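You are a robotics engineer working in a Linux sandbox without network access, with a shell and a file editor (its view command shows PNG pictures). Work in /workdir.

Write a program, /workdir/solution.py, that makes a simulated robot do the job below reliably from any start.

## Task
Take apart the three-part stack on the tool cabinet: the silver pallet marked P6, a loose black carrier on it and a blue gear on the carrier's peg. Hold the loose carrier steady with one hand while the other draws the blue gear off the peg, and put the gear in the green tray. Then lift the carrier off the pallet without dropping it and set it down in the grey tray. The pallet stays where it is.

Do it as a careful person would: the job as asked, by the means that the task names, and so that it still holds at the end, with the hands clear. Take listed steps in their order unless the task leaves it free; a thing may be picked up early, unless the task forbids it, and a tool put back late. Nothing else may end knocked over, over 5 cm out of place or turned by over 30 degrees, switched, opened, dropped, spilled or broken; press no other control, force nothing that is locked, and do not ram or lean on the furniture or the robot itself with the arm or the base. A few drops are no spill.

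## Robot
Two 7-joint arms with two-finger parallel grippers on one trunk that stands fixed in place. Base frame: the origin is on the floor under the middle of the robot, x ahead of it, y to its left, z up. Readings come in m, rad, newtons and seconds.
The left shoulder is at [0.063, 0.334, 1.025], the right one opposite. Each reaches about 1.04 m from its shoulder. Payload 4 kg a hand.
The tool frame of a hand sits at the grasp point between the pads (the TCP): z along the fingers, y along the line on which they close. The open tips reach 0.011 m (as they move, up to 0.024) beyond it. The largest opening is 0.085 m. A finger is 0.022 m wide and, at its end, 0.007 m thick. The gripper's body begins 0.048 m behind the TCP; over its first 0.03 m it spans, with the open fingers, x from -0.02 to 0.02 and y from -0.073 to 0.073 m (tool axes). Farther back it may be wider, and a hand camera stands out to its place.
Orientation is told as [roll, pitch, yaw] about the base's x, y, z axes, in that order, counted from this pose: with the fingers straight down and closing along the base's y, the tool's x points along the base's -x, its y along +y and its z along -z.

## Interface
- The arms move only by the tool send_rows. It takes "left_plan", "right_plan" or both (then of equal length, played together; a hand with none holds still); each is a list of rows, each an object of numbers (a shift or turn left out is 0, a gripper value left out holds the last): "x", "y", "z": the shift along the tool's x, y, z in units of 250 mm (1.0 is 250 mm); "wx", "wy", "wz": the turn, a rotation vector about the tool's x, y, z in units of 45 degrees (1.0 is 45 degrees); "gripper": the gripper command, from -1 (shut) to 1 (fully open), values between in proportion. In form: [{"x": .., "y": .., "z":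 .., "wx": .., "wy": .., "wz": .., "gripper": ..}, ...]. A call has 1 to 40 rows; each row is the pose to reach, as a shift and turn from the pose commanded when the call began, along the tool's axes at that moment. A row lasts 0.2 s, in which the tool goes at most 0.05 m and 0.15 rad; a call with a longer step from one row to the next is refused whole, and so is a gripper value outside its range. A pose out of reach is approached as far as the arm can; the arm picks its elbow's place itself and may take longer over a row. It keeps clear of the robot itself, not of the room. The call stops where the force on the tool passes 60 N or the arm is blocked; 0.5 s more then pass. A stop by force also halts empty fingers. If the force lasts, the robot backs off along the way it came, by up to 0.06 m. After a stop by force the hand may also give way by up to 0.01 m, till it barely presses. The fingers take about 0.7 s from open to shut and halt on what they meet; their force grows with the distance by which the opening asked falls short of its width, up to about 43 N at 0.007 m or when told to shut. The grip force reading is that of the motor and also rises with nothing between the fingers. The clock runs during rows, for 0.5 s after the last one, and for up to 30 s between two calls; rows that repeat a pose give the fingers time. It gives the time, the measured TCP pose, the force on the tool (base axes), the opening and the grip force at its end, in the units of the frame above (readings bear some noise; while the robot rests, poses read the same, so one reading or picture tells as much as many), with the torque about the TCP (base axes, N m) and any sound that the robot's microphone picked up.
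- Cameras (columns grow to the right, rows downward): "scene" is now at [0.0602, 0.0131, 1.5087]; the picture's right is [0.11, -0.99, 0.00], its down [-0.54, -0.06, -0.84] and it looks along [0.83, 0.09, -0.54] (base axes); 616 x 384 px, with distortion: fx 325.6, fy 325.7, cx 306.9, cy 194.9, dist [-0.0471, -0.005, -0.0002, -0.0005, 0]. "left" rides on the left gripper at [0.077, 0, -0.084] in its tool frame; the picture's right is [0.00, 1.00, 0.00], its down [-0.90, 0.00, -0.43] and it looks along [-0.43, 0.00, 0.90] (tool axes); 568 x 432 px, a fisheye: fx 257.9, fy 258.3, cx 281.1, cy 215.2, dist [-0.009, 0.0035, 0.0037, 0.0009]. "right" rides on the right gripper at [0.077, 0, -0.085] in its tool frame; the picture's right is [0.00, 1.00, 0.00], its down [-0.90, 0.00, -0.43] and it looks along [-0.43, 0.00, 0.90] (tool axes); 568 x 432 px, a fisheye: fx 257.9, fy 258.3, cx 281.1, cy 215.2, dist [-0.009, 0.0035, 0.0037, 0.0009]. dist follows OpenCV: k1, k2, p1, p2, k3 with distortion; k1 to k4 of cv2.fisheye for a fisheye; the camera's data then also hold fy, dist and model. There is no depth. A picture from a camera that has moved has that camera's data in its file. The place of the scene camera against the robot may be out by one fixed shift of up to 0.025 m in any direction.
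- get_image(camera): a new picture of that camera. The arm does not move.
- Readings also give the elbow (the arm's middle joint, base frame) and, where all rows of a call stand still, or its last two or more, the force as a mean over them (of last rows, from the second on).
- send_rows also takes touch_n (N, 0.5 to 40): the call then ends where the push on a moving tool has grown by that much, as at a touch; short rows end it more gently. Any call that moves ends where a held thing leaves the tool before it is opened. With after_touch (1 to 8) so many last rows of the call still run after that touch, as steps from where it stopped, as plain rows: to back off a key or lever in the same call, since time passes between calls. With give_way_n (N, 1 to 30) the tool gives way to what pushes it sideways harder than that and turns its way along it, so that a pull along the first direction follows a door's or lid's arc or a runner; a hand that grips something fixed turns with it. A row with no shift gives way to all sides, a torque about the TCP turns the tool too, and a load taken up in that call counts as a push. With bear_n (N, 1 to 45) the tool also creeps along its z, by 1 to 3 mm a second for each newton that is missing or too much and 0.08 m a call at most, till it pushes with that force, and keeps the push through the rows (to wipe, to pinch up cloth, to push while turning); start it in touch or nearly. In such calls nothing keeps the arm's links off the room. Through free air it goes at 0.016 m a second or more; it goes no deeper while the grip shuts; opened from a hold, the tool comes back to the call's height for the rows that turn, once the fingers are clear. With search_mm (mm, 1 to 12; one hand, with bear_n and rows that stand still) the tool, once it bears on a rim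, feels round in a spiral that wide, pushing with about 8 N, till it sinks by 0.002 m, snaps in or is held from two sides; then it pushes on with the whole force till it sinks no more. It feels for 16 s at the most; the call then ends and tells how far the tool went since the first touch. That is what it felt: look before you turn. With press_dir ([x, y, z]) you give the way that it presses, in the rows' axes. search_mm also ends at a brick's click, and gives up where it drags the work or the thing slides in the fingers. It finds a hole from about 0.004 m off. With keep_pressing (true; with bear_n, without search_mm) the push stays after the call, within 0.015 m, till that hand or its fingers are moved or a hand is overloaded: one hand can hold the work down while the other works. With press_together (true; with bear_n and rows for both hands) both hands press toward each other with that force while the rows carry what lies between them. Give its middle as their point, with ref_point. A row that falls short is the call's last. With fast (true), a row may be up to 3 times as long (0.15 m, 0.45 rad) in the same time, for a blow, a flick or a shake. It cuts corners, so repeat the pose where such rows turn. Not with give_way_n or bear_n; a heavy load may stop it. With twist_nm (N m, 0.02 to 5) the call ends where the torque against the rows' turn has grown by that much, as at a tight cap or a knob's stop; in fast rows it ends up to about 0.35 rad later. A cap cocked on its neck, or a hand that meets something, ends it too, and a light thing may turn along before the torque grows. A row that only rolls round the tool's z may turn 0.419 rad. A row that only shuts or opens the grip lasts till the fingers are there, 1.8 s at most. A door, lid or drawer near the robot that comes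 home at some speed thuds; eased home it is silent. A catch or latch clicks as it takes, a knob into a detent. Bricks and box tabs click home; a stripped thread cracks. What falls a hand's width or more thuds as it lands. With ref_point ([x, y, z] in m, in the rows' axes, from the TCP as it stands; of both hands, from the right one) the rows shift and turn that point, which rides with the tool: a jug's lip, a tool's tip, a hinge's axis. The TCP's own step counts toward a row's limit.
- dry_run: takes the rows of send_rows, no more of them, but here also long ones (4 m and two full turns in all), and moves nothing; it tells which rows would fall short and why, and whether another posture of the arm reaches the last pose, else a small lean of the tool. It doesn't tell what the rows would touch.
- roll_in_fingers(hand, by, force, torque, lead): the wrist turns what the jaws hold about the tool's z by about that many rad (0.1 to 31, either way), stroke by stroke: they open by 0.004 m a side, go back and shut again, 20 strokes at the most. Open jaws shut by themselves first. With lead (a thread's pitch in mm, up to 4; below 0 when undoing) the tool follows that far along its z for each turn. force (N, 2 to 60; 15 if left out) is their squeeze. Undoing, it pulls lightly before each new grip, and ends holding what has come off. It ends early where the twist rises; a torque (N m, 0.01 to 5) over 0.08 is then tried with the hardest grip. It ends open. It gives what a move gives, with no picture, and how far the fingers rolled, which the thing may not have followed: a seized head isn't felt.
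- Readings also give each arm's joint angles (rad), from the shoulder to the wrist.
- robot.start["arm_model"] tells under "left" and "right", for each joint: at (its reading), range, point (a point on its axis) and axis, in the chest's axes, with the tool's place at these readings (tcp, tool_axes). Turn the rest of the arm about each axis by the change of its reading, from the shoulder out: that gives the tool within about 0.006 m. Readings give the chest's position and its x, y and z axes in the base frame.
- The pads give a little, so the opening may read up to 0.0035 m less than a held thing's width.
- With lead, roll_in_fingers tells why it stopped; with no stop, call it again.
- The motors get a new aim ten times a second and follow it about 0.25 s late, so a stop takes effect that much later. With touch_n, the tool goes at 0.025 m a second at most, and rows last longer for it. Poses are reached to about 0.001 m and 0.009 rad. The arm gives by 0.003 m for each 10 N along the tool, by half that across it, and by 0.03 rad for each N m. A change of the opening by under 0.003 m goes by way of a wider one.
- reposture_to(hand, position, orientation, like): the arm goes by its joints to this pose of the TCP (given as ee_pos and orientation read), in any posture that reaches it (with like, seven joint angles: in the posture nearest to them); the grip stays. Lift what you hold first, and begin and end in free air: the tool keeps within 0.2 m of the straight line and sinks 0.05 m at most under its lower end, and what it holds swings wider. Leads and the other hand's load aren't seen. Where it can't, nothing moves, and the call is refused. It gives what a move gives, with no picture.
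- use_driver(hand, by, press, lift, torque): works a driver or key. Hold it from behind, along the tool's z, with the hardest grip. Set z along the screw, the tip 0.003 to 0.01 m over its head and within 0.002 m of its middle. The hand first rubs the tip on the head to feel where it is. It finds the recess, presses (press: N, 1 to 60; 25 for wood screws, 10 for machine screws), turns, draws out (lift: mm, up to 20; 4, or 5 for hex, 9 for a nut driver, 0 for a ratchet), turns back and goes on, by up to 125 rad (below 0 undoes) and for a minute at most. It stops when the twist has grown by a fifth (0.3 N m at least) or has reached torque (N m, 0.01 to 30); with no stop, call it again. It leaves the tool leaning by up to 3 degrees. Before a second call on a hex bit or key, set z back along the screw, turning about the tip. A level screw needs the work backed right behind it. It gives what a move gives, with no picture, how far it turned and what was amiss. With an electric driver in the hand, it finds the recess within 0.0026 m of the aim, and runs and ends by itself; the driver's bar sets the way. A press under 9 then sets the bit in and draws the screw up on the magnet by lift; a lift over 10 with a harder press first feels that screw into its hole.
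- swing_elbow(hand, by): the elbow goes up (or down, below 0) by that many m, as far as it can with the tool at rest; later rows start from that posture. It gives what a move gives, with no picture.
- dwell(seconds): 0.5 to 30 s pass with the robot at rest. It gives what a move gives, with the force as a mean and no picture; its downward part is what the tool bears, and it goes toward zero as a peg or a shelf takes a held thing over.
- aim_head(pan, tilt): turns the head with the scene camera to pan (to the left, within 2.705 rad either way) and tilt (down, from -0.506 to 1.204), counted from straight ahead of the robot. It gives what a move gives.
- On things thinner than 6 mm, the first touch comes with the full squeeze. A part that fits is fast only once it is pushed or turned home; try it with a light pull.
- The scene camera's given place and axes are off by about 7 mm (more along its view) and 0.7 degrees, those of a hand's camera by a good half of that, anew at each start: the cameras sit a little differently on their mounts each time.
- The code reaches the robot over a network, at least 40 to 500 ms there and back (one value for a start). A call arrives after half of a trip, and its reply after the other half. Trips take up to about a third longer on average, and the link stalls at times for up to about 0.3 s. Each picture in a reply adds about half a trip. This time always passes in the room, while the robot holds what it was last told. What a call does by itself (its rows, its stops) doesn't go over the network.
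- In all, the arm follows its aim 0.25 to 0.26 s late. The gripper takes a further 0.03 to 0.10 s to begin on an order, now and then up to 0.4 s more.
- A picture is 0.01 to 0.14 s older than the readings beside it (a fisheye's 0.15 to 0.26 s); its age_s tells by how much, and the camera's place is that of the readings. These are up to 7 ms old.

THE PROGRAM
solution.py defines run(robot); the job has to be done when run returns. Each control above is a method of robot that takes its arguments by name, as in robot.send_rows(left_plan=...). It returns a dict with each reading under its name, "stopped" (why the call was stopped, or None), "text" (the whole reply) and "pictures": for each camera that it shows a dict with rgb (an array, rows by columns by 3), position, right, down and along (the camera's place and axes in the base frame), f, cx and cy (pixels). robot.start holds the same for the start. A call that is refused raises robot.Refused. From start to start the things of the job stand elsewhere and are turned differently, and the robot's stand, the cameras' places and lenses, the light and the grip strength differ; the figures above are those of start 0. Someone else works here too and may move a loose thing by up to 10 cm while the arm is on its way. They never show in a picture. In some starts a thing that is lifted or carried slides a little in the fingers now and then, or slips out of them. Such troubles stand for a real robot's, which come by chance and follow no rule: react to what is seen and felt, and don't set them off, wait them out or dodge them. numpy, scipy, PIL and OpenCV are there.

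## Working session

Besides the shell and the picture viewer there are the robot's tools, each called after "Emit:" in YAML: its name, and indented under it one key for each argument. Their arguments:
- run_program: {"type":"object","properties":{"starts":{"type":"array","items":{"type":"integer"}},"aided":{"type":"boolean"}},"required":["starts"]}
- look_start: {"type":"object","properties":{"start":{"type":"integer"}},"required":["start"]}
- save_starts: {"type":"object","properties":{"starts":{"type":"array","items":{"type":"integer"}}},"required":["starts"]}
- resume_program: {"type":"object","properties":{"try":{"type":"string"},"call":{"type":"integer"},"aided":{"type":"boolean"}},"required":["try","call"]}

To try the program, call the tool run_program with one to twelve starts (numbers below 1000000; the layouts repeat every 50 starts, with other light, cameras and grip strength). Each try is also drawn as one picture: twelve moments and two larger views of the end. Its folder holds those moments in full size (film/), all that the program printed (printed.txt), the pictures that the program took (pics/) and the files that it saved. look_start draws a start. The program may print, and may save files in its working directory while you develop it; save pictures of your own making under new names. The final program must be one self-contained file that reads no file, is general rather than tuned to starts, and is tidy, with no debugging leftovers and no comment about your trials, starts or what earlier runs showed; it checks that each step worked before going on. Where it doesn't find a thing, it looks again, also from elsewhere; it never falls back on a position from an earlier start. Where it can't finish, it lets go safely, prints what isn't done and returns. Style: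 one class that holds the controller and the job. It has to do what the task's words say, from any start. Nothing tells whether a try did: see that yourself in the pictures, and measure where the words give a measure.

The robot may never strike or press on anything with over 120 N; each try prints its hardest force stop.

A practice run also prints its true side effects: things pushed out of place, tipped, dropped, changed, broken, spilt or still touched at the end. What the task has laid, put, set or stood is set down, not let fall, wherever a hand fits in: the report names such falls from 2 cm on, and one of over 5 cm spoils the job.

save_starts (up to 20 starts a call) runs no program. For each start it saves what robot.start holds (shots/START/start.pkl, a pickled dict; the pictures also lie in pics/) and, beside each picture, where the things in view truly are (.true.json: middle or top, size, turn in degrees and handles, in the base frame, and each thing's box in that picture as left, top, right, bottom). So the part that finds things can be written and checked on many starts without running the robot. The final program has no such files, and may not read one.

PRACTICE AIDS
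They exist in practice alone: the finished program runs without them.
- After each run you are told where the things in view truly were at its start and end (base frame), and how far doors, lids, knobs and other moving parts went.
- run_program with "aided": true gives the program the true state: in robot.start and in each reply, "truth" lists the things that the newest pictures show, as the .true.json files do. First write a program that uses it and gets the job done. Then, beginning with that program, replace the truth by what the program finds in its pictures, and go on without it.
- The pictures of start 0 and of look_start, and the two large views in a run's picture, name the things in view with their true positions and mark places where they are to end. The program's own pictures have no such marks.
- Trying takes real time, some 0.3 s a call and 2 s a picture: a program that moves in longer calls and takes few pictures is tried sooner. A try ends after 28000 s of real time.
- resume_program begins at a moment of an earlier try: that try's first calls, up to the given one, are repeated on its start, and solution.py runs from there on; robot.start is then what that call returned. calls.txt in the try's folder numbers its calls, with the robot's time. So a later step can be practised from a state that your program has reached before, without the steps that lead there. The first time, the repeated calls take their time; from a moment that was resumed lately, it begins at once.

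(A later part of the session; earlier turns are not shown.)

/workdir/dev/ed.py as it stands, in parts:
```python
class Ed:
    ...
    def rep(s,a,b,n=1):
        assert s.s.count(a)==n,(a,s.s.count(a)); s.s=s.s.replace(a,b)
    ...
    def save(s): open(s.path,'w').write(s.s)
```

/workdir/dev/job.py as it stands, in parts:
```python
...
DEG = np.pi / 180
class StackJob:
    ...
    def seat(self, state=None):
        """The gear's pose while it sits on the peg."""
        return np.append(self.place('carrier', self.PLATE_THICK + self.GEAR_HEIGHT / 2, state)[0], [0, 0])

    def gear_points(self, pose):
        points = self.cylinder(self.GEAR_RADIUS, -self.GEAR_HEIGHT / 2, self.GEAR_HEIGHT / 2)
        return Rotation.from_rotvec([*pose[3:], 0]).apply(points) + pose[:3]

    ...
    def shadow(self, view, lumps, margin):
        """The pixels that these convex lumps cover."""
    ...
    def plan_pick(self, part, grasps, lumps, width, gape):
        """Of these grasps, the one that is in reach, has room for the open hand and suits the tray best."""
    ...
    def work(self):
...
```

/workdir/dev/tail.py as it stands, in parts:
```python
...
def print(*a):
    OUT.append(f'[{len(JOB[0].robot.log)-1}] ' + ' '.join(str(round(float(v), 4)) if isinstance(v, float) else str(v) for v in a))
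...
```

```bash
cd /workdir && sed -n 330,660p dev/job.py
```

```text
    def shadow(self, view, lumps, margin):
        """The pixels that these convex lumps cover."""
        mask = np.zeros(view.grey.shape, np.uint8)
        for lump in lumps:
            pixels = self.project(view, lump)
            pixels = pixels[np.abs(pixels).max(1) < 3000]
            if len(pixels) > 2:
                cv2.fillConvexPoly(mask, cv2.convexHull(np.round(pixels * 8).astype(np.int32)), 1, shift=3)
        return cv2.dilate(mask, np.ones((2 * margin + 1,) * 2, np.uint8)) > 0

    def snap(self, camera):
        """A new picture, with its colours sorted and the robot's own parts marked as hidden."""
        self.call('dwell', seconds=0.5)
        picture = self.call('get_image', camera=camera)['pictures'][camera]
        red, green, blue = cv2.split(cv2.GaussianBlur(picture['rgb'].astype(np.float32), (0, 0), 0.7))
        view = SimpleNamespace(camera=camera, picture=picture, grey=(red + 2 * green + blue) / 4,
                               axes=np.array([picture['right'], picture['down'], picture['along']]),
                               green=green > 1.15 * np.maximum(red, blue) + 4,
                               blue=(blue > 1.1 * red + 8) & (blue > 0.8 * green + 22))
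        lumps, doubt = [], 0.002 + 2 * np.sqrt(np.diag(self.cov)[self.SLOT[camera]][5])
        for hand, load in self.load.items():
            position, axes = self.pose(hand)
            own = self.hand_lumps(self.width(hand))[:-4 if hand == camera else None]
            for lump in own + (load.lumps if load else []):
                lump = lump @ axes.T + position
                lumps.append(np.vstack([lump, lump + doubt * view.axes[2]]))
            if camera == 'scene':
                joints = [position - 0.2 * axes[:, 2], position - self.WRIST_TO_TCP * axes[:, 2],
                          np.array(self.reading[hand + '_elbow']), self.shoulder(hand)]
                ball = 0.05 * np.vstack([view.axes, -view.axes])
                lumps += [(np.linspace(a, b, 8)[:, None] + ball).reshape(-1, 3) for a, b in zip(joints, joints[1:])]
        view.hidden = self.shadow(view, lumps, 4)
        if picture['model'] == 'fisheye':
            rows, columns = np.indices(view.grey.shape)
            view.hidden |= np.hypot(columns - picture['cx'], rows - picture['cy']) > 1.04 * picture['f']
        return view

    def outline(self, name):
        """Points on a thing's outline, the way from bright to dark at each, and its height."""
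        corners, margin, gap, sign, height = {
            'pallet': (self.box(*self.PALLET_HALF), 0.006, 0.009, 1, self.PALLET_TOP),
            'carrier': (self.carrier_corners(), 0.003, 0.006, -1, self.PLATE_THICK),
        }.get(name, (self.box(*self.TRAY_HALF), 0.018, 0.009, 1, self.TRAY_RIM))
        corners, points, normals = np.pad(corners, ((0, 0), (0, 1))), [], []
        for a, b in zip(corners, np.roll(corners, -1, 0)):
            length = np.linalg.norm(b - a)
            way = (b - a) / length
            for along in np.linspace(margin, length - margin, int((length - 2 * margin) / gap) + 2):
                points.append(a + along * way)
                normals.append(sign * np.cross(way, UP))
        return np.array(points), np.array(normals), height - self.ROUNDING

    def edge_points(self, view, name, outline, state):
        points, normals, height = outline
        middle, axes = self.place(name, height, state)
        points, normals = points @ axes.T + middle, normals @ axes.T
        if name == 'carrier':
            facing = np.sum((view.picture['position'] - points) * normals, 1) < 0
            points = points - np.outer(facing, self.PLATE_THICK * axes[:, 2])
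        return points, normals

    def match(self, view, name, outline, state, reach):
        """For each outline point the nearest fitting edge in the picture."""
        points, normals = self.edge_points(view, name, outline, state)
        pixels = self.project(view, points, state)
        along = self.project(view, points + 0.001 * np.cross(normals, UP), state) - pixels
        across = along[:, ::-1] * [1, -1] / (np.linalg.norm(along, axis=1, keepdims=True) + 1e-9)
        across *= np.sign(np.sum((self.project(view, points + 0.001 * normals, state) - pixels) * across, 1))[:, None]
        hidden = view.hidden
        if name in ('pallet', 'carrier'):
            hidden = hidden | self.shadow(view, [self.gear_points(self.seat(state) if self.gear is None else self.gear)], 2)
        visible = map_coordinates(hidden, pixels.T[::-1], order=0, cval=True) == 0
        steps = np.arange(-reach - 1.25, reach + 1.3, 0.25)
        samples = pixels[:, None] + steps[:, None] * across[:, None]
        profile = map_coordinates(view.grey, [samples[..., 1], samples[..., 0]], order=1, mode='nearest')
        drop, steps = profile[:, :-8] - profile[:, 8:], steps[5:-5]
        if name == 'carrier' and not self.carrier_seated:
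            drop = np.abs(drop)
        peak = (drop[:, 1:-1] >= drop[:, :-2]) & (drop[:, 1:-1] > drop[:, 2:]) & (drop[:, 1:-1] > 7)
        merit = peak * np.sqrt(np.abs(drop[:, 1:-1])) * np.exp(-0.5 * (steps / reach) ** 2)
        edges = pixels + steps[merit.argmax(1), None] * across
        return SimpleNamespace(edges=edges, across=across, visible=visible, good=visible & peak.any(1))

    def fit(self, view, names, start, prior, cov):
        """One filter step: the state that best joins the prior and the edges of the named things."""
        outlines = {name: self.outline(name) for name in names}
        active = np.r_[tuple(self.SLOT[key] for key in ('top', view.camera, 'shake', *names))]
        state, trust = start.copy(), np.linalg.inv(cov)

        def misses(trial):
            gaps = []
            for name, found in matches.items():
                pixels = self.project(view, self.edge_points(view, name, outlines[name], trial)[0], trial)
                gaps.append(np.sum((pixels - found.edges) * found.across, 1)[found.good])
            return np.concatenate(gaps) + trial[self.SLOT[view.camera]][6]

        for reach in (4, 3, 2, 2) if view.camera == 'scene' else (10, 6, 4, 2, 2):
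            matches = {name: self.match(view, name, outlines[name], state, reach) for name in names}
            for _ in range(2):
                miss = misses(state)
                slope = np.zeros((len(miss), len(state)))
                for index in active:
                    nudged = state.copy()
                    nudged[index] += 1e-5
                    slope[:, index] = (misses(nudged) - miss) / 1e-5
                weight = 1 / (1 + (miss / (0.35 * reach)) ** 2) ** 2
                sure = trust + slope.T @ (weight[:, None] * slope)
                state -= np.linalg.solve(sure, slope.T @ (weight * miss) + trust @ (state - prior))
        return SimpleNamespace(state=state, cov=np.linalg.inv(sure), surprise=(state - prior) @ trust @ (state - prior),
                               hits=np.sum(np.abs(misses(state)) < 1.0),
                               visible=sum(found.visible.sum() for found in matches.values()))

    def search(self, view, name, around, span, yaws):
        """The places near a given one where the picture best shows this thing's outline and colour."""
        cell, border = 0.004, 32
        count = int(span / cell)
        offsets = cell * np.arange(-count - border, count + border + 1)
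        points, normals, height = self.outline(name)
        level = self.state[0] + height + (around[3] if name == 'carrier' else 0)
        grid = np.stack(np.meshgrid(around[0] + offsets, around[1] + offsets, [level], indexing='ij'), -1)
        pixels = self.project(view, grid[:, :, 0]).astype(np.float32)

        def flat(image, outside=0.0):
            return cv2.remap(image.astype(np.float32), pixels, None, cv2.INTER_LINEAR, borderValue=outside)

        def gather(image, spots):
            cells = np.round(spots[:, :2] / cell).astype(int) + border
            return sum(image[i:i + 2 * count + 1, j:j + 2 * count + 1] for i, j in cells)

        seen = (flat(view.hidden, 1.0) < 0.1).astype(np.float32)
        if not seen.any():
            return []
        light = np.log(flat(view.grey) + 10)
        slopes = np.gradient(light)
        plain = 1 - flat(view.green | view.blue)
        pale = plain * np.clip((light - np.percentile(light[seen > 0], 30) - 0.15) / 0.25, 0, 1)
        smooth = np.clip(1.2 - np.hypot(*slopes) / 0.06, 0, 1)
        inner = np.array(list(product(np.linspace(-1, 1, 5), np.linspace(-1, 1, 4), [0])))
        flanks = np.array(list(product(np.linspace(-0.06, 0.03, 4), (-0.055, 0.055), [0])))
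        patches = {'pallet': [(pale, flanks), (1 - 0.4 * pale, inner * [0.03, 0.018, 0])],
                   'carrier': [(plain * smooth, inner[np.abs(inner[:, 0]) > 0.4] * [0.032, 0.021, 0])],
                   'green': [(flat(view.green), inner * [0.08, 0.05, 0])],
                   'grey': [(pale, inner * [0.08, 0.05, 0])]}[name]
        peaks = []
        for yaw in yaws:
            axes, score = self.turn(yaw), 0.0
            for normal in np.unique(np.round(normals), axis=0):
                x, y, _ = axes @ normal
                edge = -(slopes[0] * x + slopes[1] * y)
                if name == 'carrier':  # it may show darker or brighter than what it lies on
                    edge = 2 * (np.abs(edge) - np.abs(slopes[0] * y - slopes[1] * x))
                edge = cv2.dilate(np.clip(edge / 0.15, 0, 1).astype(np.float32), None)
                score = score + gather(edge * seen + 0.3 * (1 - seen), points[normals @ normal > 0.5] @ axes.T)
            score /= len(points)
            for colour, spots in patches:
                score *= gather(colour * seen + 0.75 * (1 - seen), spots @ axes.T) / len(spots)
            score = cv2.blur(score, (3, 3))
            i, j = np.unravel_index(score.argmax(), score.shape)
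            peaks.append((score[i, j], np.r_[around[:2] + offsets[[i + border, j + border]], yaw, around[3:]]))
        spots = []
        for score, spot in sorted(peaks, key=lambda peak: -peak[0]):
            if score > 0.25 and all(np.linalg.norm(spot[:2] - other[:2]) > 0.03 or abs(np.sin(spot[2] - other[2])) > 0.3
                                    for other in spots):
                spots.append(spot)
        return spots[:3]

    def forget(self, state, cov, name, value, spread):
        slot = self.SLOT[name]
        state[slot] = value
        cov[slot, :], cov[:, slot] = 0, 0
        cov[slot, slot] = np.diag(np.square(spread[:len(value)]))

    def doubt_all(self):
        """Drop what the filter has learnt about the cameras, and take the things' places as mere guesses."""
        head, wrist = [0.012] * 3 + [0.018] * 3 + [0.4], [0.007] * 3 + [0.004, 0.004, 0.007, 0.4]
        self.cov = np.diag(np.square([0.005] + self.UNKNOWN[:3] * 3 + self.UNKNOWN + head + wrist * 2 + self.SHAKE))
        self.state[0], self.state[self.SLOT['scene'].start:] = self.CABINET_HEIGHT, 0

    def fit_at(self, view, name, spot, anew):
        """Fit a thing from this place on, as the one last seen or as one that stands anew."""
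        slot, prior, cov, names = self.SLOT[name], self.state.copy(), self.cov.copy(), [name]
        if anew:
            self.forget(prior, cov, name, spot, self.UNKNOWN)
        start = prior.copy()
        start[slot] = spot
        if name == 'pallet' and self.carrier_seated:
            carrier = self.SLOT['carrier']
            tie = np.eye(len(cov))
            tie[carrier, carrier], tie[carrier, slot] = 0, np.eye(6, 3)
            prior, start, cov = tie @ prior, tie @ start, tie @ cov @ tie.T
            prior[carrier][3] = start[carrier][3] = self.PALLET_TOP
            cov[carrier, carrier] += np.diag(np.square(self.SEATED))
            names.append('carrier')
        fit = self.fit(view, names, start, prior, cov)
        support = fit.hits / max(fit.visible, 45) - 0.1 if anew else fit.hits / max(fit.visible, 28)
        fit.support = support - 0.005 * max(fit.surprise - 10, 0)
        return fit

    def fits(self, view, name):
        """Fits of a thing: where it was, close by, and anywhere it may have got to."""
        slot = self.SLOT[name]
        around, span = self.state[slot].copy(), 0.16
        if name in self.found:
            doubt = np.sqrt(np.trace(self.cov[slot, slot][:2, :2]))
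            yield self.fit_at(view, name, around, False)
            for spot in self.search(view, name, around, 0.016 + 2 * doubt, around[2] + np.array([-4, 0, 4]) * DEG)[:1]:
                yield self.fit_at(view, name, spot, False)
        elif name != 'carrier':
            around[:2], span = self.shoulder('left')[:2] * [1, 0] + [0.75, 0], 0.48
        yaws = np.arange(-90, 90, 5) * DEG
        if name == 'carrier':
            spots = [spot for lift in (0.002, 0.02, self.PALLET_TOP, self.PIN_TOP)
                     for spot in self.search(view, name, np.r_[around[:3], lift, 0, 0], span, yaws)]
        else:
            spots = self.search(view, name, around, span, yaws)
        if name == 'pallet':  # in bright light its bumpers pass for its ends
            spots = [spot + shift * self.turn(spot[2])[:, 0] for spot in spots for shift in (0, -0.02, 0.02)]
        for spot in spots:
            yield self.fit_at(view, name, spot, True)

    def locate(self, view, name):
        """Bring a thing's place up to date from a picture; tell whether it was seen."""
        if name == 'carrier' and self.carrier_seated:
            name = 'pallet'
        best = SimpleNamespace(support=0.0)
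        for fit in self.fits(view, name):
            best = max(best, fit, key=lambda rival: rival.support)
            if best.support > 0.9:
                break
        if best.support < 0.72:
            return False
        self.state, self.cov = best.state, best.cov
        self.forget(self.state, self.cov, 'shake', np.zeros(6), self.SHAKE)
        self.found.add(name)
        return True

    def fit_gear(self, sights, guess):
        """The gear's pose whose silhouettes best match these (view, contour) pairs."""
        angles = np.arange(24) * 15 * DEG
        ways = np.array([np.cos(angles), np.sin(angles)])
        points = self.gear_points(np.zeros(5))

        def misses(pose):
            placed = Rotation.from_rotvec([*pose[3:], 0]).apply(points) + pose[:3]
            gaps = [(self.project(view, placed) @ ways).max(0) - (contour @ ways).max(0) for view, contour in sights]
            return np.concatenate(gaps + [(pose[2:] - [guess[2], 0, 0]) / [0.02, 0.5, 0.5]])

        scale = [0.01, 0.01, 0.01, 0.3, 0.3]
        middle = least_squares(lambda point: misses(np.append(point, [0, 0])), guess[:3], x_scale=0.01).x
        return min((least_squares(misses, [*middle, *slant], x_scale=scale, loss='cauchy', f_scale=1.5, max_nfev=30)
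                    for slant in [(0, 0), *1.1 * ways.T[::4]]), key=lambda result: result.cost).x

    def sight_gear(self, view, guess):
        """The round blue patch of the gear's size that shows nearest to a guessed place."""
        kernel = np.ones((3, 3) if view.camera == 'scene' else (7, 7))
        blue = cv2.morphologyEx((view.blue & ~view.hidden).astype(np.uint8), cv2.MORPH_CLOSE, np.ones((3, 3)))
        cores = cv2.findContours(cv2.morphologyEx(blue, cv2.MORPH_OPEN, kernel), cv2.RETR_EXTERNAL, cv2.CHAIN_APPROX_NONE)[0]
        best, nearest = None, 0.35
        for core in cores:
            pixel, radius = cv2.minEnclosingCircle(core)
            if radius > 6 and cv2.contourArea(cv2.convexHull(core)) > 0.45 * np.pi * radius ** 2:
                point = np.append(least_squares(lambda at: self.project(view, np.append(at, guess[2])) - pixel,
                                                guess[:2], x_scale=0.01).x, guess[2])
                span = radius / view.picture['f'] * np.linalg.norm(point - view.picture['position'])
                if 0.7 < span / self.GEAR_RADIUS < 1.45 and np.linalg.norm(point - guess[:3]) < nearest:
                    patch = cv2.dilate(cv2.drawContours(np.zeros_like(blue), [core], 0, 1, cv2.FILLED), kernel) & blue
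                    best, nearest = (view, cv2.convexHull(cv2.findNonZero(patch))[:, 0]), np.linalg.norm(point - guess[:3])
        return best

    # ------------------------------------------------------------------ planning

    def apart(self, hand, positions, ways):
        """Which of these TCP positions and finger directions keep the hand and wrist clear of the other ones."""
        position, axes = self.aim[self.OTHER[hand]]
        back = np.linspace(0.06, 0.34, 6)[:, None]
        ours, theirs = positions[:, None] - back * ways[:, None], position - back * axes[:, 2]
        return np.linalg.norm(ours[:, :, None] - theirs, axis=3).min((1, 2)) > 0.165

    def plan_drop(self, hand, load):
        """The best pose for setting a load on its tray's floor; a gap stays only where the hand can't fit in."""
        middle, frame = self.place(self.TRAY_FOR[load.part])
        points = np.vstack(load.lumps)
        body = np.vstack(self.hand_lumps(load.width) + self.hand_lumps(load.width + self.RELEASE) + [points])
        swings = np.arange(-80, 81, 4) * DEG
        headings = self.heading(hand, middle) + swings
        turns = Rotation.from_rotvec(np.outer(headings, UP)).as_matrix()
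        best = None
        for gap, tip in product((0.0, 0.007, 0.014, 0.024, 0.034), np.arange(-20, 13, 2) * DEG):
            cost = 0.6 * gap + 0.025 * abs(tip)
            if load.tilt + tip < 10 * DEG or (best and best.merit > 0.014 - cost):
                continue
            axes, height = self.lean(0.0, load.tilt + tip), self.TRAY_FLOOR + gap + load.depth
            early = max(-(points @ axes[2]).min() - load.depth, 0.0)
            inside = body[body @ axes[2] + height < self.TRAY_RIM + 0.005] @ axes[:2].T
            spread = (frame.T @ turns)[:, :2, :2] @ cv2.convexHull(inside.astype(np.float32))[:, 0].T
            low, high, ways = spread.min(2), spread.max(2), turns @ axes[:, 2]
            spare = self.TRAY_INNER - (high - low) / 2
            nearer = np.sign((self.shoulder(hand) - middle + self.WRIST_TO_TCP * ways) @ frame[:, :2])
            for margin in (0.04, 0.02, 0.012, 0.009, 0.006):
                room = np.minimum(spare.min(1), margin)
                shifts = nearer * np.maximum(spare - margin, 0) - (low + high) / 2
                spots = middle + height * UP + shifts @ frame[:, :2].T
                fine = (room > 0.005) & self.reaches(hand, spots + 0.006 * UP, ways) & self.apart(hand, spots, ways)
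                merit = np.where(fine, np.minimum(room, 0.012) + 0.05 * room - 0.002 * swings ** 2 - cost, -1.0)
                index = merit.argmax()
                if fine[index] and (best is None or merit[index] > best.merit):
                    best = self.spot(spots[index], headings[index], load.tilt + tip, merit=merit[index], early=early,
                                     hover=self.TRAY_RIM + 0.02 - gap + early)
        return best

    def plan_pick(self, part, grasps, lumps, width, gape):
        """Of these grasps, the one that is in reach, has room for the open hand and suits the tray best."""
        hand, best = self.hand_for[part], None
        body = np.vstack(self.hand_lumps(gape) + self.hand_lumps(width))
        for pick in sorted(grasps, key=lambda grasp: grasp.cost):
            if best and best.merit > 0.012 - pick.cost:
                break
            axes = pick.slant @ self.lean(pick.heading, pick.tilt)
            points = body @ axes.T + pick.position
            if (not self.reaches(hand, pick.position + 0.03 * UP, axes[:, 2])
                    or (points[:, 2] < self.ground(points, 0.003)).any()):
                continue
            pick.part, pick.width, pick.gape = part, width, gape
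            pick.lumps = [(lump - pick.position) @ axes for lump in lumps]
            drop = self.plan_drop(hand, pick)
            pick.merit = (drop.merit if drop else -1.0) - pick.cost
            if best is None or pick.merit > best.merit:
                best = pick
        if best is None:
            raise self.Trouble(f'the {hand} hand has no way to grasp the {part}')
        return best
```

```bash
cd /workdir && sed -n '660,$p' dev/job.py
```

```text
        return best

    def view_pose(self, hand, point, back, swing=0.0, roll=0.0):
        """A pose from which the hand's camera looks at a place from this far back."""
        heading = self.heading(hand, point[:3]) + swing
        position = np.append(point[:2], self.state[0] + 0.155) - back * self.turn(heading)[:, 0]
        return position, self.lean(heading, 46 * DEG) @ self.turn(roll)

    # ------------------------------------------------------------- finding things

    def title(self, name):
        return name + ' tray' * (name in self.TRAY_FOR.values())

    def survey(self):
        """Look over the cabinet from the head, and share out the work between the hands."""
        missing = {'pallet', 'green', 'grey'}
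        for pan, tilt in ((0.0, 0.6), (0.3, 0.7), (-0.3, 0.5), (0.0, 0.6)):
            self.call('aim_head', pan=pan, tilt=tilt)
            view = self.snap('scene')
            missing -= {name for name in sorted(missing) if self.locate(view, name)}
            if not missing:
                break
        for hand in self.SIDE:
            if missing and self.load[hand] is None:
                self.go(hand, self.aim[hand][0] + [0.05, -0.15 * self.SIDE[hand], 0.05], self.lean(0.0, 60 * DEG))
                view = self.snap(hand)
                missing -= {name for name in sorted(missing) if self.locate(view, name)}
                self.withdraw(hand)
        if self.gear is not None and (sight := self.sight_gear(view, self.gear)):
            self.gear = self.fit_gear([sight], self.gear)
        if missing - self.found:
            raise self.Trouble('not found: ' + ', '.join(map(self.title, sorted(missing))))
        if not self.hand_for:
            hand = 'left' if self.place('green')[0][1] > self.place('grey')[0][1] else 'right'
            self.hand_for = {'gear': hand, 'carrier': self.OTHER[hand]}

    def study_stack(self):
        """Look at the stack with the wrist rolled either way, which tells how the hand's camera sits."""
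        hand = self.hand_for['carrier']
        for roll in (-35 * DEG, 35 * DEG):
            self.go(hand, *self.view_pose(hand, self.place('pallet')[0], 0.095, roll=roll), self.OPEN)
            view = self.snap(hand)
            if not self.locate(view, 'pallet'):
                raise self.Trouble('the stack is not where it was seen')
            self.locate(view, 'green')
            self.locate(view, 'grey')
        if view.blue[self.shadow(view, [self.gear_points(self.seat())], 0)].mean() < 0.03:
            self.gear = self.seat()
            raise self.Trouble('the gear does not show on the peg')

    def find_gear(self):
        """Place the gear by sights from two sides, taken aslant, where its top doesn't glare."""
        hand, sights, guess = self.hand_for['gear'], [], self.gear
        for back, swing in ((0.17, -25), (0.17, 25), (0.22, 0), (0.02, 0), (0.15, -45), (0.15, 45)):
            if self.move(hand, *self.view_pose(hand, guess, back, swing * DEG * self.SIDE[hand]), self.OPEN):
                view = self.snap(hand)
                self.locate(view, 'green')
                if sight := self.sight_gear(view, guess):
                    sights.append(sight)
                    guess = self.fit_gear(sights, guess)
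            if len(sights) == 2:
                self.gear = None if np.linalg.norm(guess[:3] - self.seat()[:3]) < 0.009 else guess
                return
        raise self.Trouble('the gear is not to be seen')

    def find_carrier(self):
        """Place the carrier by two looks that agree."""
        hand, places = self.hand_for['carrier'], []
        for back, swing in ((0.09, -22), (0.09, 22), (0.02, 0), (0.17, 0), (0.07, -45), (0.07, 45)):
            if self.move(hand, *self.view_pose(hand, self.place('carrier')[0], back, swing * DEG), self.OPEN):
                view = self.snap(hand)
                self.locate(view, 'grey')
                if self.locate(view, 'carrier'):
                    places.append(self.place('carrier')[0])
            if len(places) > 1 and np.linalg.norm(places[-1] - places[-2]) < 0.012:
                return
        raise self.Trouble('the carrier is not to be seen')

    def in_tray(self, part):
        """Whether a part, as last found, lies in its tray."""
        if self.load[self.hand_for[part]] or (part == 'gear' and self.gear is None):
            return False
        middle, frame = self.place(self.TRAY_FOR[part])
        point = self.gear[:3] if part == 'gear' else self.place('carrier')[0]
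        local = (point - middle) @ frame
        return (np.abs(local[:2]) < np.subtract(self.TRAY_INNER, 0.008)).all() and local[2] < 0.048

    def correct(self, hand, spot, name):
        """Shift a planned pose by a new look at the thing it is meant for; tell whether that was seen."""
        before, faced = self.place(name)
        if not self.locate(self.snap(hand), name):
            return False
        after, faces = self.place(name)
        if np.linalg.norm(after - before) > 0.03 or np.linalg.norm(np.cross(faced[:, 0], faces[:, 0])) > 0.07:
            raise self.Trouble(f'the {self.title(name)} has moved')
        spot.position = spot.position + after - before
        return True

    def close_in(self, hand, spot, name, heights, width=None):
        """Come down over a planned pose by stages, with a look from each, if need be from farther back."""
        for height in heights:
            position, axes = self.over(hand, spot, height)
            self.go(hand, position, axes, width, step=0.03)
            if not self.correct(hand, spot, name):
                self.go(hand, position + self.turn(spot.heading) @ [-0.09, 0, 0.05], axes, step=0.03)
                if not self.correct(hand, spot, name):
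                    raise self.Trouble(f'the {self.title(name)} is not to be seen')
                self.go(hand, *self.over(hand, spot, height), step=0.03)

    # ----------------------------------------------------------------------- job

    def hold_carrier(self):
        """Pinch the carrier's near tab, with the finger tips just off the pallet."""
        hand = self.hand_for['carrier']
        self.study_stack()
        middle, frame = self.place('carrier')
        ahead = frame[:, 0] * np.sign(frame[0, 0])
        tab = self.spot(None, np.arctan2(ahead[1], ahead[0]), 76 * DEG)
        axes = self.lean(tab.heading, tab.tilt)
        tab.position = middle - 0.049 * ahead - axes @ [-0.011, 0, self.tip_reach(2 * self.TAB_HALF[1])]
        self.swing(hand, tab.position - 0.06 * ahead + 0.13 * UP, axes, self.WRIST_LOW)
        self.correct(hand, tab, 'carrier')
        self.close_in(hand, tab, 'carrier', [0.055], 0.048)
        self.go(hand, *self.over(hand, tab, 0.025), step=0.015)
        if not 0 < self.feel(hand, *self.over(hand, tab, -0.006), 0.013) < 0.0105:
            raise self.Trouble('the finger tips did not meet the pallet beside the tab')
        self.go(hand, np.append(tab.position[:2], self.pose(hand)[0][2] + 0.0008), axes)
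        if abs(self.grip(hand, 0.0) - 2 * self.TAB_HALF[1]) > 0.005:
            raise self.Trouble("the fingers did not close on the carrier's tab")

    def grasp(self, pick, narrowest):
        """Lower the open hand round a part, grip it and lift it straight up."""
        hand = self.hand_for[pick.part]
        self.go(hand, *self.over(hand, pick, 0.035), step=0.015)
        if self.feel(hand, *self.over(hand, pick, 0.0), 0.006) > 0.006:
            raise self.Trouble(f'the fingers met something on the way down to the {pick.part}')
        width = self.grip(hand, 0.0)
        self.carrier_seated = self.carrier_seated and pick.part != 'carrier'
        if not narrowest < width < pick.width + 0.008:
            raise self.Trouble(f'the fingers did not close on the {pick.part}')
        pick.width, self.load[hand] = width, pick
        if pick.part == 'gear':
            self.gear = np.append(pick.position, [0, 0])
        self.go(hand, *self.over(hand, pick, 0.03), step=0.005)
        self.rise(hand, self.TRAY_RIM + 0.024 + pick.depth)

    def draw_gear(self):
        """Draw the gear off the peg, coming from the side so as to miss the hand that holds the carrier."""
        hand = self.hand_for['gear']
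        self.withdraw(hand)
        self.hold_carrier()
        seat, way = self.place('carrier', self.PLATE_THICK)[0], self.aim[self.OTHER[hand]][1][:, 2]
        heading = np.arctan2(way[1], way[0]) - 45 * DEG * self.SIDE[hand]
        grasps = []
        for shallow, tilt in product((0.0, 0.009), np.arange(26, 53, 2) * DEG):
            offset = 0.033 * UP - shallow * self.lean(heading, tilt)[:, 2]
            grasps.append(self.spot(seat + offset, heading, tilt, depth=offset[2], cost=0.002 * tilt + 0.35 * shallow))
        pick = self.plan_pick('gear', grasps, [self.gear_points(self.seat())], 2 * self.GEAR_RADIUS, self.OPEN)
        self.close_in(hand, pick, 'carrier', (0.11, 0.055), pick.gape)
        if abs(self.width(self.OTHER[hand]) - 2 * self.TAB_HALF[1]) > 0.005:
            raise self.Trouble('the carrier is no longer held')
        self.grasp(pick, 0.055)

    def pick_up_gear(self):
        """Grasp the gear across its teeth or else by its faces, however it has come to lie."""
        hand, middle, points = self.hand_for['gear'], self.gear[:3], self.gear_points(self.gear)
        axis, across, along = Rotation.from_rotvec([*self.gear[3:], 0]).apply(UP), [], []
        for raised, swing, tilt in product((0.009, 0.016, 0.023, 0.03), np.arange(-100, 101, 8) * DEG, np.arange(14, 55, 8) * DEG):
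            heading = self.heading(hand, middle) + swing
            skew = abs(self.lean(heading, tilt)[:, 1] @ axis)
            grasp = self.spot(middle + raised * UP, heading, tilt, depth=middle[2] + raised - points[:, 2].min(),
                              cost=0.002 * (swing ** 2 + tilt) + 0.3 * raised + 0.02 * min(skew, 1 - skew))
            if skew < 0.25 or skew > 0.95:
                (across if skew < 0.25 else along).append(grasp)
        try:
            pick = self.plan_pick('gear', across, [points], 2 * self.GEAR_RADIUS, self.OPEN)
        except self.Trouble:
            pick = self.plan_pick('gear', along, [points], self.GEAR_HEIGHT, 0.065)
        self.rise(hand, 0.18)
        self.swing(hand, *self.over(hand, pick, 0.15), self.ELBOW_UP)
        self.grip(hand, pick.gape)
        self.grasp(pick, 0.03)

    def lift_carrier(self):
        """Grasp the carrier by its peg and lift it off what it lies on."""
        hand = self.hand_for['carrier']
        middle, frame = self.place('carrier')
        slant = frame @ self.turn(-self.state[self.SLOT['carrier']][2])
        corner, grasps = [-0.011, 0, self.tip_reach(2 * self.PEG_RADIUS)], []
        for swing, tilt in product(np.arange(-60, 61, 12) * DEG, np.arange(22, 55, 4) * DEG):
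            heading = self.heading(hand, middle) + swing
            offset = (self.PLATE_THICK + 0.002) * UP - self.lean(heading, tilt) @ corner
            grasps.append(self.spot(middle + slant @ offset, heading, tilt, slant, depth=offset[2],
                                    cost=0.002 * (swing ** 2 + tilt)))
        lumps = [self.prism(self.box(*half), 0, self.PLATE_THICK) for half in (self.PLATE_HALF, self.TAB_HALF)]
        lumps.append(self.cylinder(self.PEG_RADIUS, self.PLATE_THICK, self.PLATE_THICK + self.PEG_LENGTH))
        pick = self.plan_pick('carrier', grasps, [lump @ frame.T + middle for lump in lumps], 2 * self.PEG_RADIUS, 0.042)
        self.close_in(hand, pick, 'carrier', (0.1, 0.05), pick.gape)
        self.grasp(pick, 0.012)

    def let_go(self, hand):
        self.unload(hand)
        self.grip(hand, self.width(hand) + self.RELEASE)

    def deliver(self, hand):
        """Set a hand's load down in its tray."""
        load = self.load[hand]
        tray = self.TRAY_FOR[load.part]
        drop = self.plan_drop(hand, load)
        if drop is None:
            raise self.Trouble(f'the {hand} hand has no way into the {tray} tray')
        self.close_in(hand, drop, tray, [drop.hover])
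        self.go(hand, *self.over(hand, drop, drop.hover), step=0.03)
        if self.feel(hand, *self.over(hand, drop, -0.005), 0.016 + drop.early) > 0.028 + drop.early:
            raise self.Trouble(f'the {load.part} met something on the way down into the {tray} tray')
        self.let_go(hand)
        self.go(hand, *self.over(hand, drop, drop.hover), step=0.015)
        self.withdraw(self.OTHER[hand])

    def regroup(self, afresh):
        """Get the hands off the things and look where those stand, if need be trusting no earlier look."""
        for hand, load in self.load.items():
            if load:
                self.rise(hand, self.TRAY_RIM + 0.03 + load.depth)
        for hand, load in self.load.items():
            if not load:
                self.withdraw(hand)
        if afresh:
            self.doubt_all()
        self.survey()

    def bring(self, part):
        """Get a part into its tray and see it lie there, starting over from a fresh look after any trouble."""
        find = self.find_gear if part == 'gear' else self.find_carrier
        for attempt in range(self.TRIES):
            try:
                if attempt or part == 'gear':
                    self.regroup(afresh=attempt % 3 == 2)
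                hand = self.hand_for[part]
                if not self.load[hand]:
                    if part == 'carrier' or self.gear is not None:
                        find()
                    if self.in_tray(part):
                        return
                    if part == 'carrier':
                        self.lift_carrier()
                    elif self.gear is None:
                        self.draw_gear()
                    else:
                        self.pick_up_gear()
                self.deliver(hand)
                find()
                if self.in_tray(part):
                    return
                print(f'Trying again: the {part} does not lie in the {self.TRAY_FOR[part]} tray.')
            except (self.Trouble, self.robot.Refused) as trouble:
                print(f'Trying again: {trouble}.')
        raise self.Trouble(f'the {part} could not be brought into its tray')

    def stand_down(self, hand):
        """Put back what a hand still holds, and withdraw it."""
        load = self.load[hand]
        try:
            if load:
                self.rise(hand, self.TRAY_RIM + 0.03 + load.depth)
                self.move(hand, *self.over(hand, load, max(self.aim[hand][0][2] - load.position[2], 0.04)), step=0.03)
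                position, axes = self.aim[hand]
                self.feel(hand, np.append(position[:2], self.state[0] + load.depth - 0.005), axes, 0.07)
                self.let_go(hand)
            self.withdraw(hand)
        except (self.Trouble, self.robot.Refused) as trouble:
            print(f'The {hand} hand is not clear: {trouble}.')

    def work(self):
        todo = list(self.TRAY_FOR)
        try:
            while todo:
                self.bring(todo[0])
                for hand in self.SIDE:
                    self.stand_down(hand)
                todo.pop(0)
        except self.Trouble as trouble:
            print(f'Giving up: {trouble}.')
            for hand in self.SIDE:
                self.stand_down(hand)
        for part in todo:
            print(f'Not done: the {part} is not in the {self.TRAY_FOR[part]} tray.')
        if not todo:
            print('Done: the gear lies in the green tray and the carrier in the grey one.')


def run(robot):
    StackJob(robot).work()
```

```bash
cd /workdir && python -m pyflakes dev/job.py 2>&1 | head; awk 'length>120{print FILENAME": "FNR": "length}' dev/job.py; python - <<'E'
import re
s=open('dev/job.py').read()
for n in set(re.findall(r'def (\w+)',s))|set(re.findall(r'\b([A-Z][A-Z_]{2,})\b',s)):
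    if len(re.findall(r'\b'+n+r'\b',s))<2: print('once',n)
E
cat dev/tail.py; cat dev/ed.py; ls runs | tail -30
```

```text
python3.13: No module named pyflakes
dev/job.py: 400: 124
dev/job.py: 586: 125
dev/job.py: 596: 123
dev/job.py: 827: 131
dev/job.py: 856: 121
once MORPH_CLOSE
once FILLED
once INTER_LINEAR
once RETR_EXTERNAL
once run
once CHAIN_APPROX_NONE
once MORPH_OPEN
once __init__


import pickle, time, traceback
FAULTS = None
class Rec:
    def __init__(self, robot):
        self.r, self.start, self.Refused, self.log = robot, robot.start, robot.Refused, [('start', {}, robot.start)]
    def __getattr__(self, name):
        def f(**kw):
            try:
                rep = getattr(self.r, name)(**kw)
            except self.Refused as e:
                self.log.append((name, kw, str(e))); OUT.append(f'REFUSED {name} {e}'); raise
            self.log.append((name, kw, rep))
            odd = [l for l in rep['text'].split('\n') if not l.startswith(('clock', 'left_', 'right_', 'chest', 'head pan', 'left joints allow', 'right joints allow', 'truth'))]
            if odd and name != 'get_image': OUT.append(f'  [{len(self.log)-1} {rep["clock"]}] {name} {" | ".join(odd)[:260]}')
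            return rep
        return f
OUT, EV, JOB = [], [], []
_print = print
def print(*a):
    OUT.append(f'[{len(JOB[0].robot.log)-1}] ' + ' '.join(str(round(float(v), 4)) if isinstance(v, float) else str(v) for v in a))
def wrap(name, before=None, after=None):
    old = getattr(StackJob, name)
    def new(self, *a, **k):
        if before: before(self, *a, **k)
        r = old(self, *a, **k)
        if after: after(self, r, *a, **k)
        return r
    setattr(StackJob, name, new)
def keep(self):
    return dict(state=self.state.copy(), cov=self.cov.copy(), load=dict(self.load), gear=self.gear, carrier_seated=self.carrier_seated, found=set(self.found), hand_for=dict(self.hand_for), aim=dict(self.aim))
wrap('__init__', after=lambda s, r, robot: JOB.append(s))
wrap('snap', after=lambda s, r, camera: EV.append(('snap', len(s.robot.log) - 1, camera, keep(s))))
wrap('locate', after=lambda s, r, view, name: (EV.append(('locate', name, r)), r or print('NOT SEEN', view.camera, name)))
wrap('fit_at', after=lambda s, r, view, name, spot, anew: (r.support > 0.6 or not anew) and print(view.camera, name, f'anew {anew} sup {r.support:.2f} sur {r.surprise:.1f}', np.round(r.state[s.SLOT[name]], 4).tolist()))
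wrap('feel', after=lambda s, r, *a: print('feel', r))
wrap('grip', after=lambda s, r, hand, w: w == 0 and print('width', r))
wrap('plan_pick', after=lambda s, r, *a: print(f'pick {r.part} {r.heading/DEG:.0f}/{r.tilt/DEG:.0f} merit {r.merit*1e3:.1f}'))
wrap('close_in', before=lambda s, hand, d, name, *a: name != 'carrier' and print(f'drop {d.heading/DEG:.0f}/{d.tilt/DEG:.0f} merit {d.merit*1e3:.1f} gap {(0.09+d.early-d.hover)*1e3:.0f}'))
wrap('find_gear', after=lambda s, r: print('gear at', None if s.gear is None else np.round(s.gear[:3], 4).tolist(), None if s.gear is None else round(np.linalg.norm(s.gear[3:]) / DEG)))
wrap('find_carrier', after=lambda s, r: print('carrier at', np.round(s.place('carrier')[0], 4).tolist(), np.round(s.state[s.SLOT['carrier']][[2, 4, 5]] / DEG).tolist()))

def inject(robot):
    seed = int(abs(robot.start['left_ee_pos'][0]) * 1e4) + int(abs(robot.start['right_ee_pos'][1]) * 1e4) * 7 + int(robot.start['pictures']['scene']['f'] * 100)
    rng = np.random.default_rng(seed + FAULTS.get('seed', 0))
    slips = {part: [rng.uniform(*FAULTS[part])] for part in ('gear', 'carrier') if part in FAULTS}
    old = StackJob.call
    def call(self, control, **kw):
        for hand, load in self.load.items():
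            rows = kw.get(hand + '_plan')
            if rows and load and slips.get(load.part):
                origin, axes = self.aim[hand]
                goal = self.place(self.TRAY_FOR[load.part])[0]
                for k, row in enumerate(rows):
                    p = origin + axes @ np.array([row['x'], row['y'], row['z']]) * 0.25
                    up = p[2] - load.position[2]
                    share = np.linalg.norm((p - load.position)[:2]) / np.linalg.norm((goal - load.position)[:2])
                    s = slips[load.part][0]
                    if (s < 0 and up > -s * 0.1) or (s >= 0 and share > s):
                        slips[load.part].pop()
                        print('INJECT slip', load.part, round(s, 2), np.round(p, 3).tolist())
                        old(self, control, **{hand + '_plan': rows[:k + 1]})
                        old(self, control, **{hand + '_plan': [{'gripper': float(min(1, 2 * (load.width + 0.02) / 0.085 - 1))}]})
                        rep = old(self, control, **{hand + '_plan': [{'gripper': -1.0}]})
                        return dict(rep, stopped='slipped')
        return old(self, control, **kw)
    StackJob.call = call
    def shove(names, when):
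        done = []
        def f(self, *a, **k):
            if done or not when(self, *a): return
            done.append(1); a = rng.uniform(0, 2 * np.pi); d = rng.uniform(0.03, 0.1) * np.array([np.cos(a), np.sin(a), 0]) + [0, 0, rng.uniform(-0.3, 0.3) * (len(names) == 1)]
            print('INJECT move', names, np.round(d, 3).tolist())
            for name in names: self.state[self.SLOT[name]][:3] += d
        return f
    if FAULTS.get('move'):
        wrap('deliver', before=shove(['green'], lambda s, hand: s.load[hand].part == 'gear'))
        wrap('deliver', before=shove(['grey'], lambda s, hand: s.load[hand].part == 'carrier'))
        if rng.random() < 0.5: wrap('study_stack', before=shove(['pallet', 'carrier'], lambda s: True))
        else: wrap('study_stack', after=shove(['pallet', 'carrier'], lambda s, r: True))
        wrap('lift_carrier', before=shove(['pallet', 'carrier'], lambda s: True))
_run = run
def run(robot):
    rec = Rec(robot)
    if FAULTS: inject(robot)
    try:
        _run(rec)
    except Exception:
        OUT.append(traceback.format_exc()); _print(traceback.format_exc()[-300:])
    pickle.dump((rec.log, EV), open('log.pkl', 'wb'))
    open('out.txt', 'w').write('\n'.join(OUT) + '\n')
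class Ed:
    def __init__(s,path='/workdir/dev/job.py'): s.path=path; s.s=open(path).read()
    def rep(s,a,b,n=1):
        assert s.s.count(a)==n,(a,s.s.count(a)); s.s=s.s.replace(a,b)
    def between(s,a,b,new):
        i=s.s.index(a); k=s.s.index(b,i); s.s=s.s[:i]+new+s.s[k:]
    def save(s): open(s.path,'w').write(s.s)
015_start77310
015_start87957
015_start91302
016_start20453
016_start64
016_start65
016_start66
016_start67
016_start73100
017_start20453
017_start67
017_start68
017_start69
017_start73100
018_start13079
018_start18822
018_start27570
018_start39126
018_start45224
018_start52777
018_start58312
018_start64021
018_start70973
018_start81675
018_start93463
018_start96528
019_start104
019_start121
019_start58
019_start71
```

```bash
cd /workdir && cat dev/mk.sh dev/brief.sh; sh dev/brief.sh 019 2>&1 | head -60
```

```text
#!/bin/bash
cd /workdir; cat dev/job.py dev/tail.py | sed "s/^FAULTS = None/FAULTS = ${1:-None}/" > solution.py; python3 -c "import ast;ast.parse(open('solution.py').read())"
#!/bin/bash
cd /workdir; for d in runs/$(printf %03d $1)_start*; do s=${d##*start}; echo -n "== $s: "; python3 dev/summ.py $1 $s full | sed 's/^[0-9_]*start[0-9]* | //' | grep -v -E "sup |force on the tool changed|NOT SEEN|width 0.03[12]|width 0.06[67]|width 0.01[78]|feel 0.0$|feel 0.00[3-7]|gap -0$|merit 1[0-9]\.[0-9]$" | sed 's/Trying again: the //; s/Done: the gear.*/DONE/' | cut -c1-110 | awk '!s[substr($0,index($0,"]"))]++' | head -${2:-14} | tr '\n' ';'; echo; done
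dev/brief.sh: line 2: printf: 019: invalid octal number
== *: 
```

```bash
cd /workdir && cp dev/job.py dev/job_before_tidy.py && python - <<'E'
import sys; sys.path.insert(0,'dev')
from ed import Ed
e=Ed()
e.rep("""            hidden = hidden | self.shadow(view, [self.gear_points(self.seat(state) if self.gear is None else self.gear)], 2)
""","""            gear = self.seat(state) if self.gear is None else self.gear
            hidden = hidden | self.shadow(view, [self.gear_points(gear)], 2)
""")
e.rep("""        cores = cv2.findContours(cv2.morphologyEx(blue, cv2.MORPH_OPEN, kernel), cv2.RETR_EXTERNAL, cv2.CHAIN_APPROX_NONE)[0]
        best, nearest = None, 0.35
        for core in cores:
""","""        cores = cv2.morphologyEx(blue, cv2.MORPH_OPEN, kernel)
        best, nearest = None, 0.35
        for core in cv2.findContours(cores, cv2.RETR_EXTERNAL, cv2.CHAIN_APPROX_NONE)[0]:
""")
e.rep("""                if 0.7 < span / self.GEAR_RADIUS < 1.45 and np.linalg.norm(point - guess[:3]) < nearest:
""","""                distance = np.linalg.norm(point - guess[:3])
                if 0.7 < span / self.GEAR_RADIUS < 1.45 and distance < nearest:
""")
e.rep("""[:, 0]), np.linalg.norm(point - guess[:3])
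""","""[:, 0]), distance
""")
e.rep("""        for raised, swing, tilt in product((0.009, 0.016, 0.023, 0.03), np.arange(-100, 101, 8) * DEG, np.arange(14, 55, 8) * DEG):
""","""        swings, tilts = np.arange(-100, 101, 8) * DEG, np.arange(14, 55, 8) * DEG
        for raised, swing, tilt in product((0.009, 0.016, 0.023, 0.03), swings, tilts):
""")
e.rep("""        pick = self.plan_pick('carrier', grasps, [lump @ frame.T + middle for lump in lumps], 2 * self.PEG_RADIUS, 0.042)
""","""        lumps = [lump @ frame.T + middle for lump in lumps]
        pick = self.plan_pick('carrier', grasps, lumps, 2 * self.PEG_RADIUS, 0.042)
""")
e.rep("""    def work(self):
""","""    def work(self):
        \"\"\"Bring the gear and then the carrier into their trays, and say how that went.\"\"\"
""")
e.save()
E
awk 'length>120{print FILENAME": "FNR": "length}' dev/job.py; bash dev/mk.sh "{'gear':(-0.6,1.0),'seed':5}"; grep -n "^FAULTS" solution.py
```

```text
961:FAULTS = {'gear':(-0.6,1.0),'seed':5}
```

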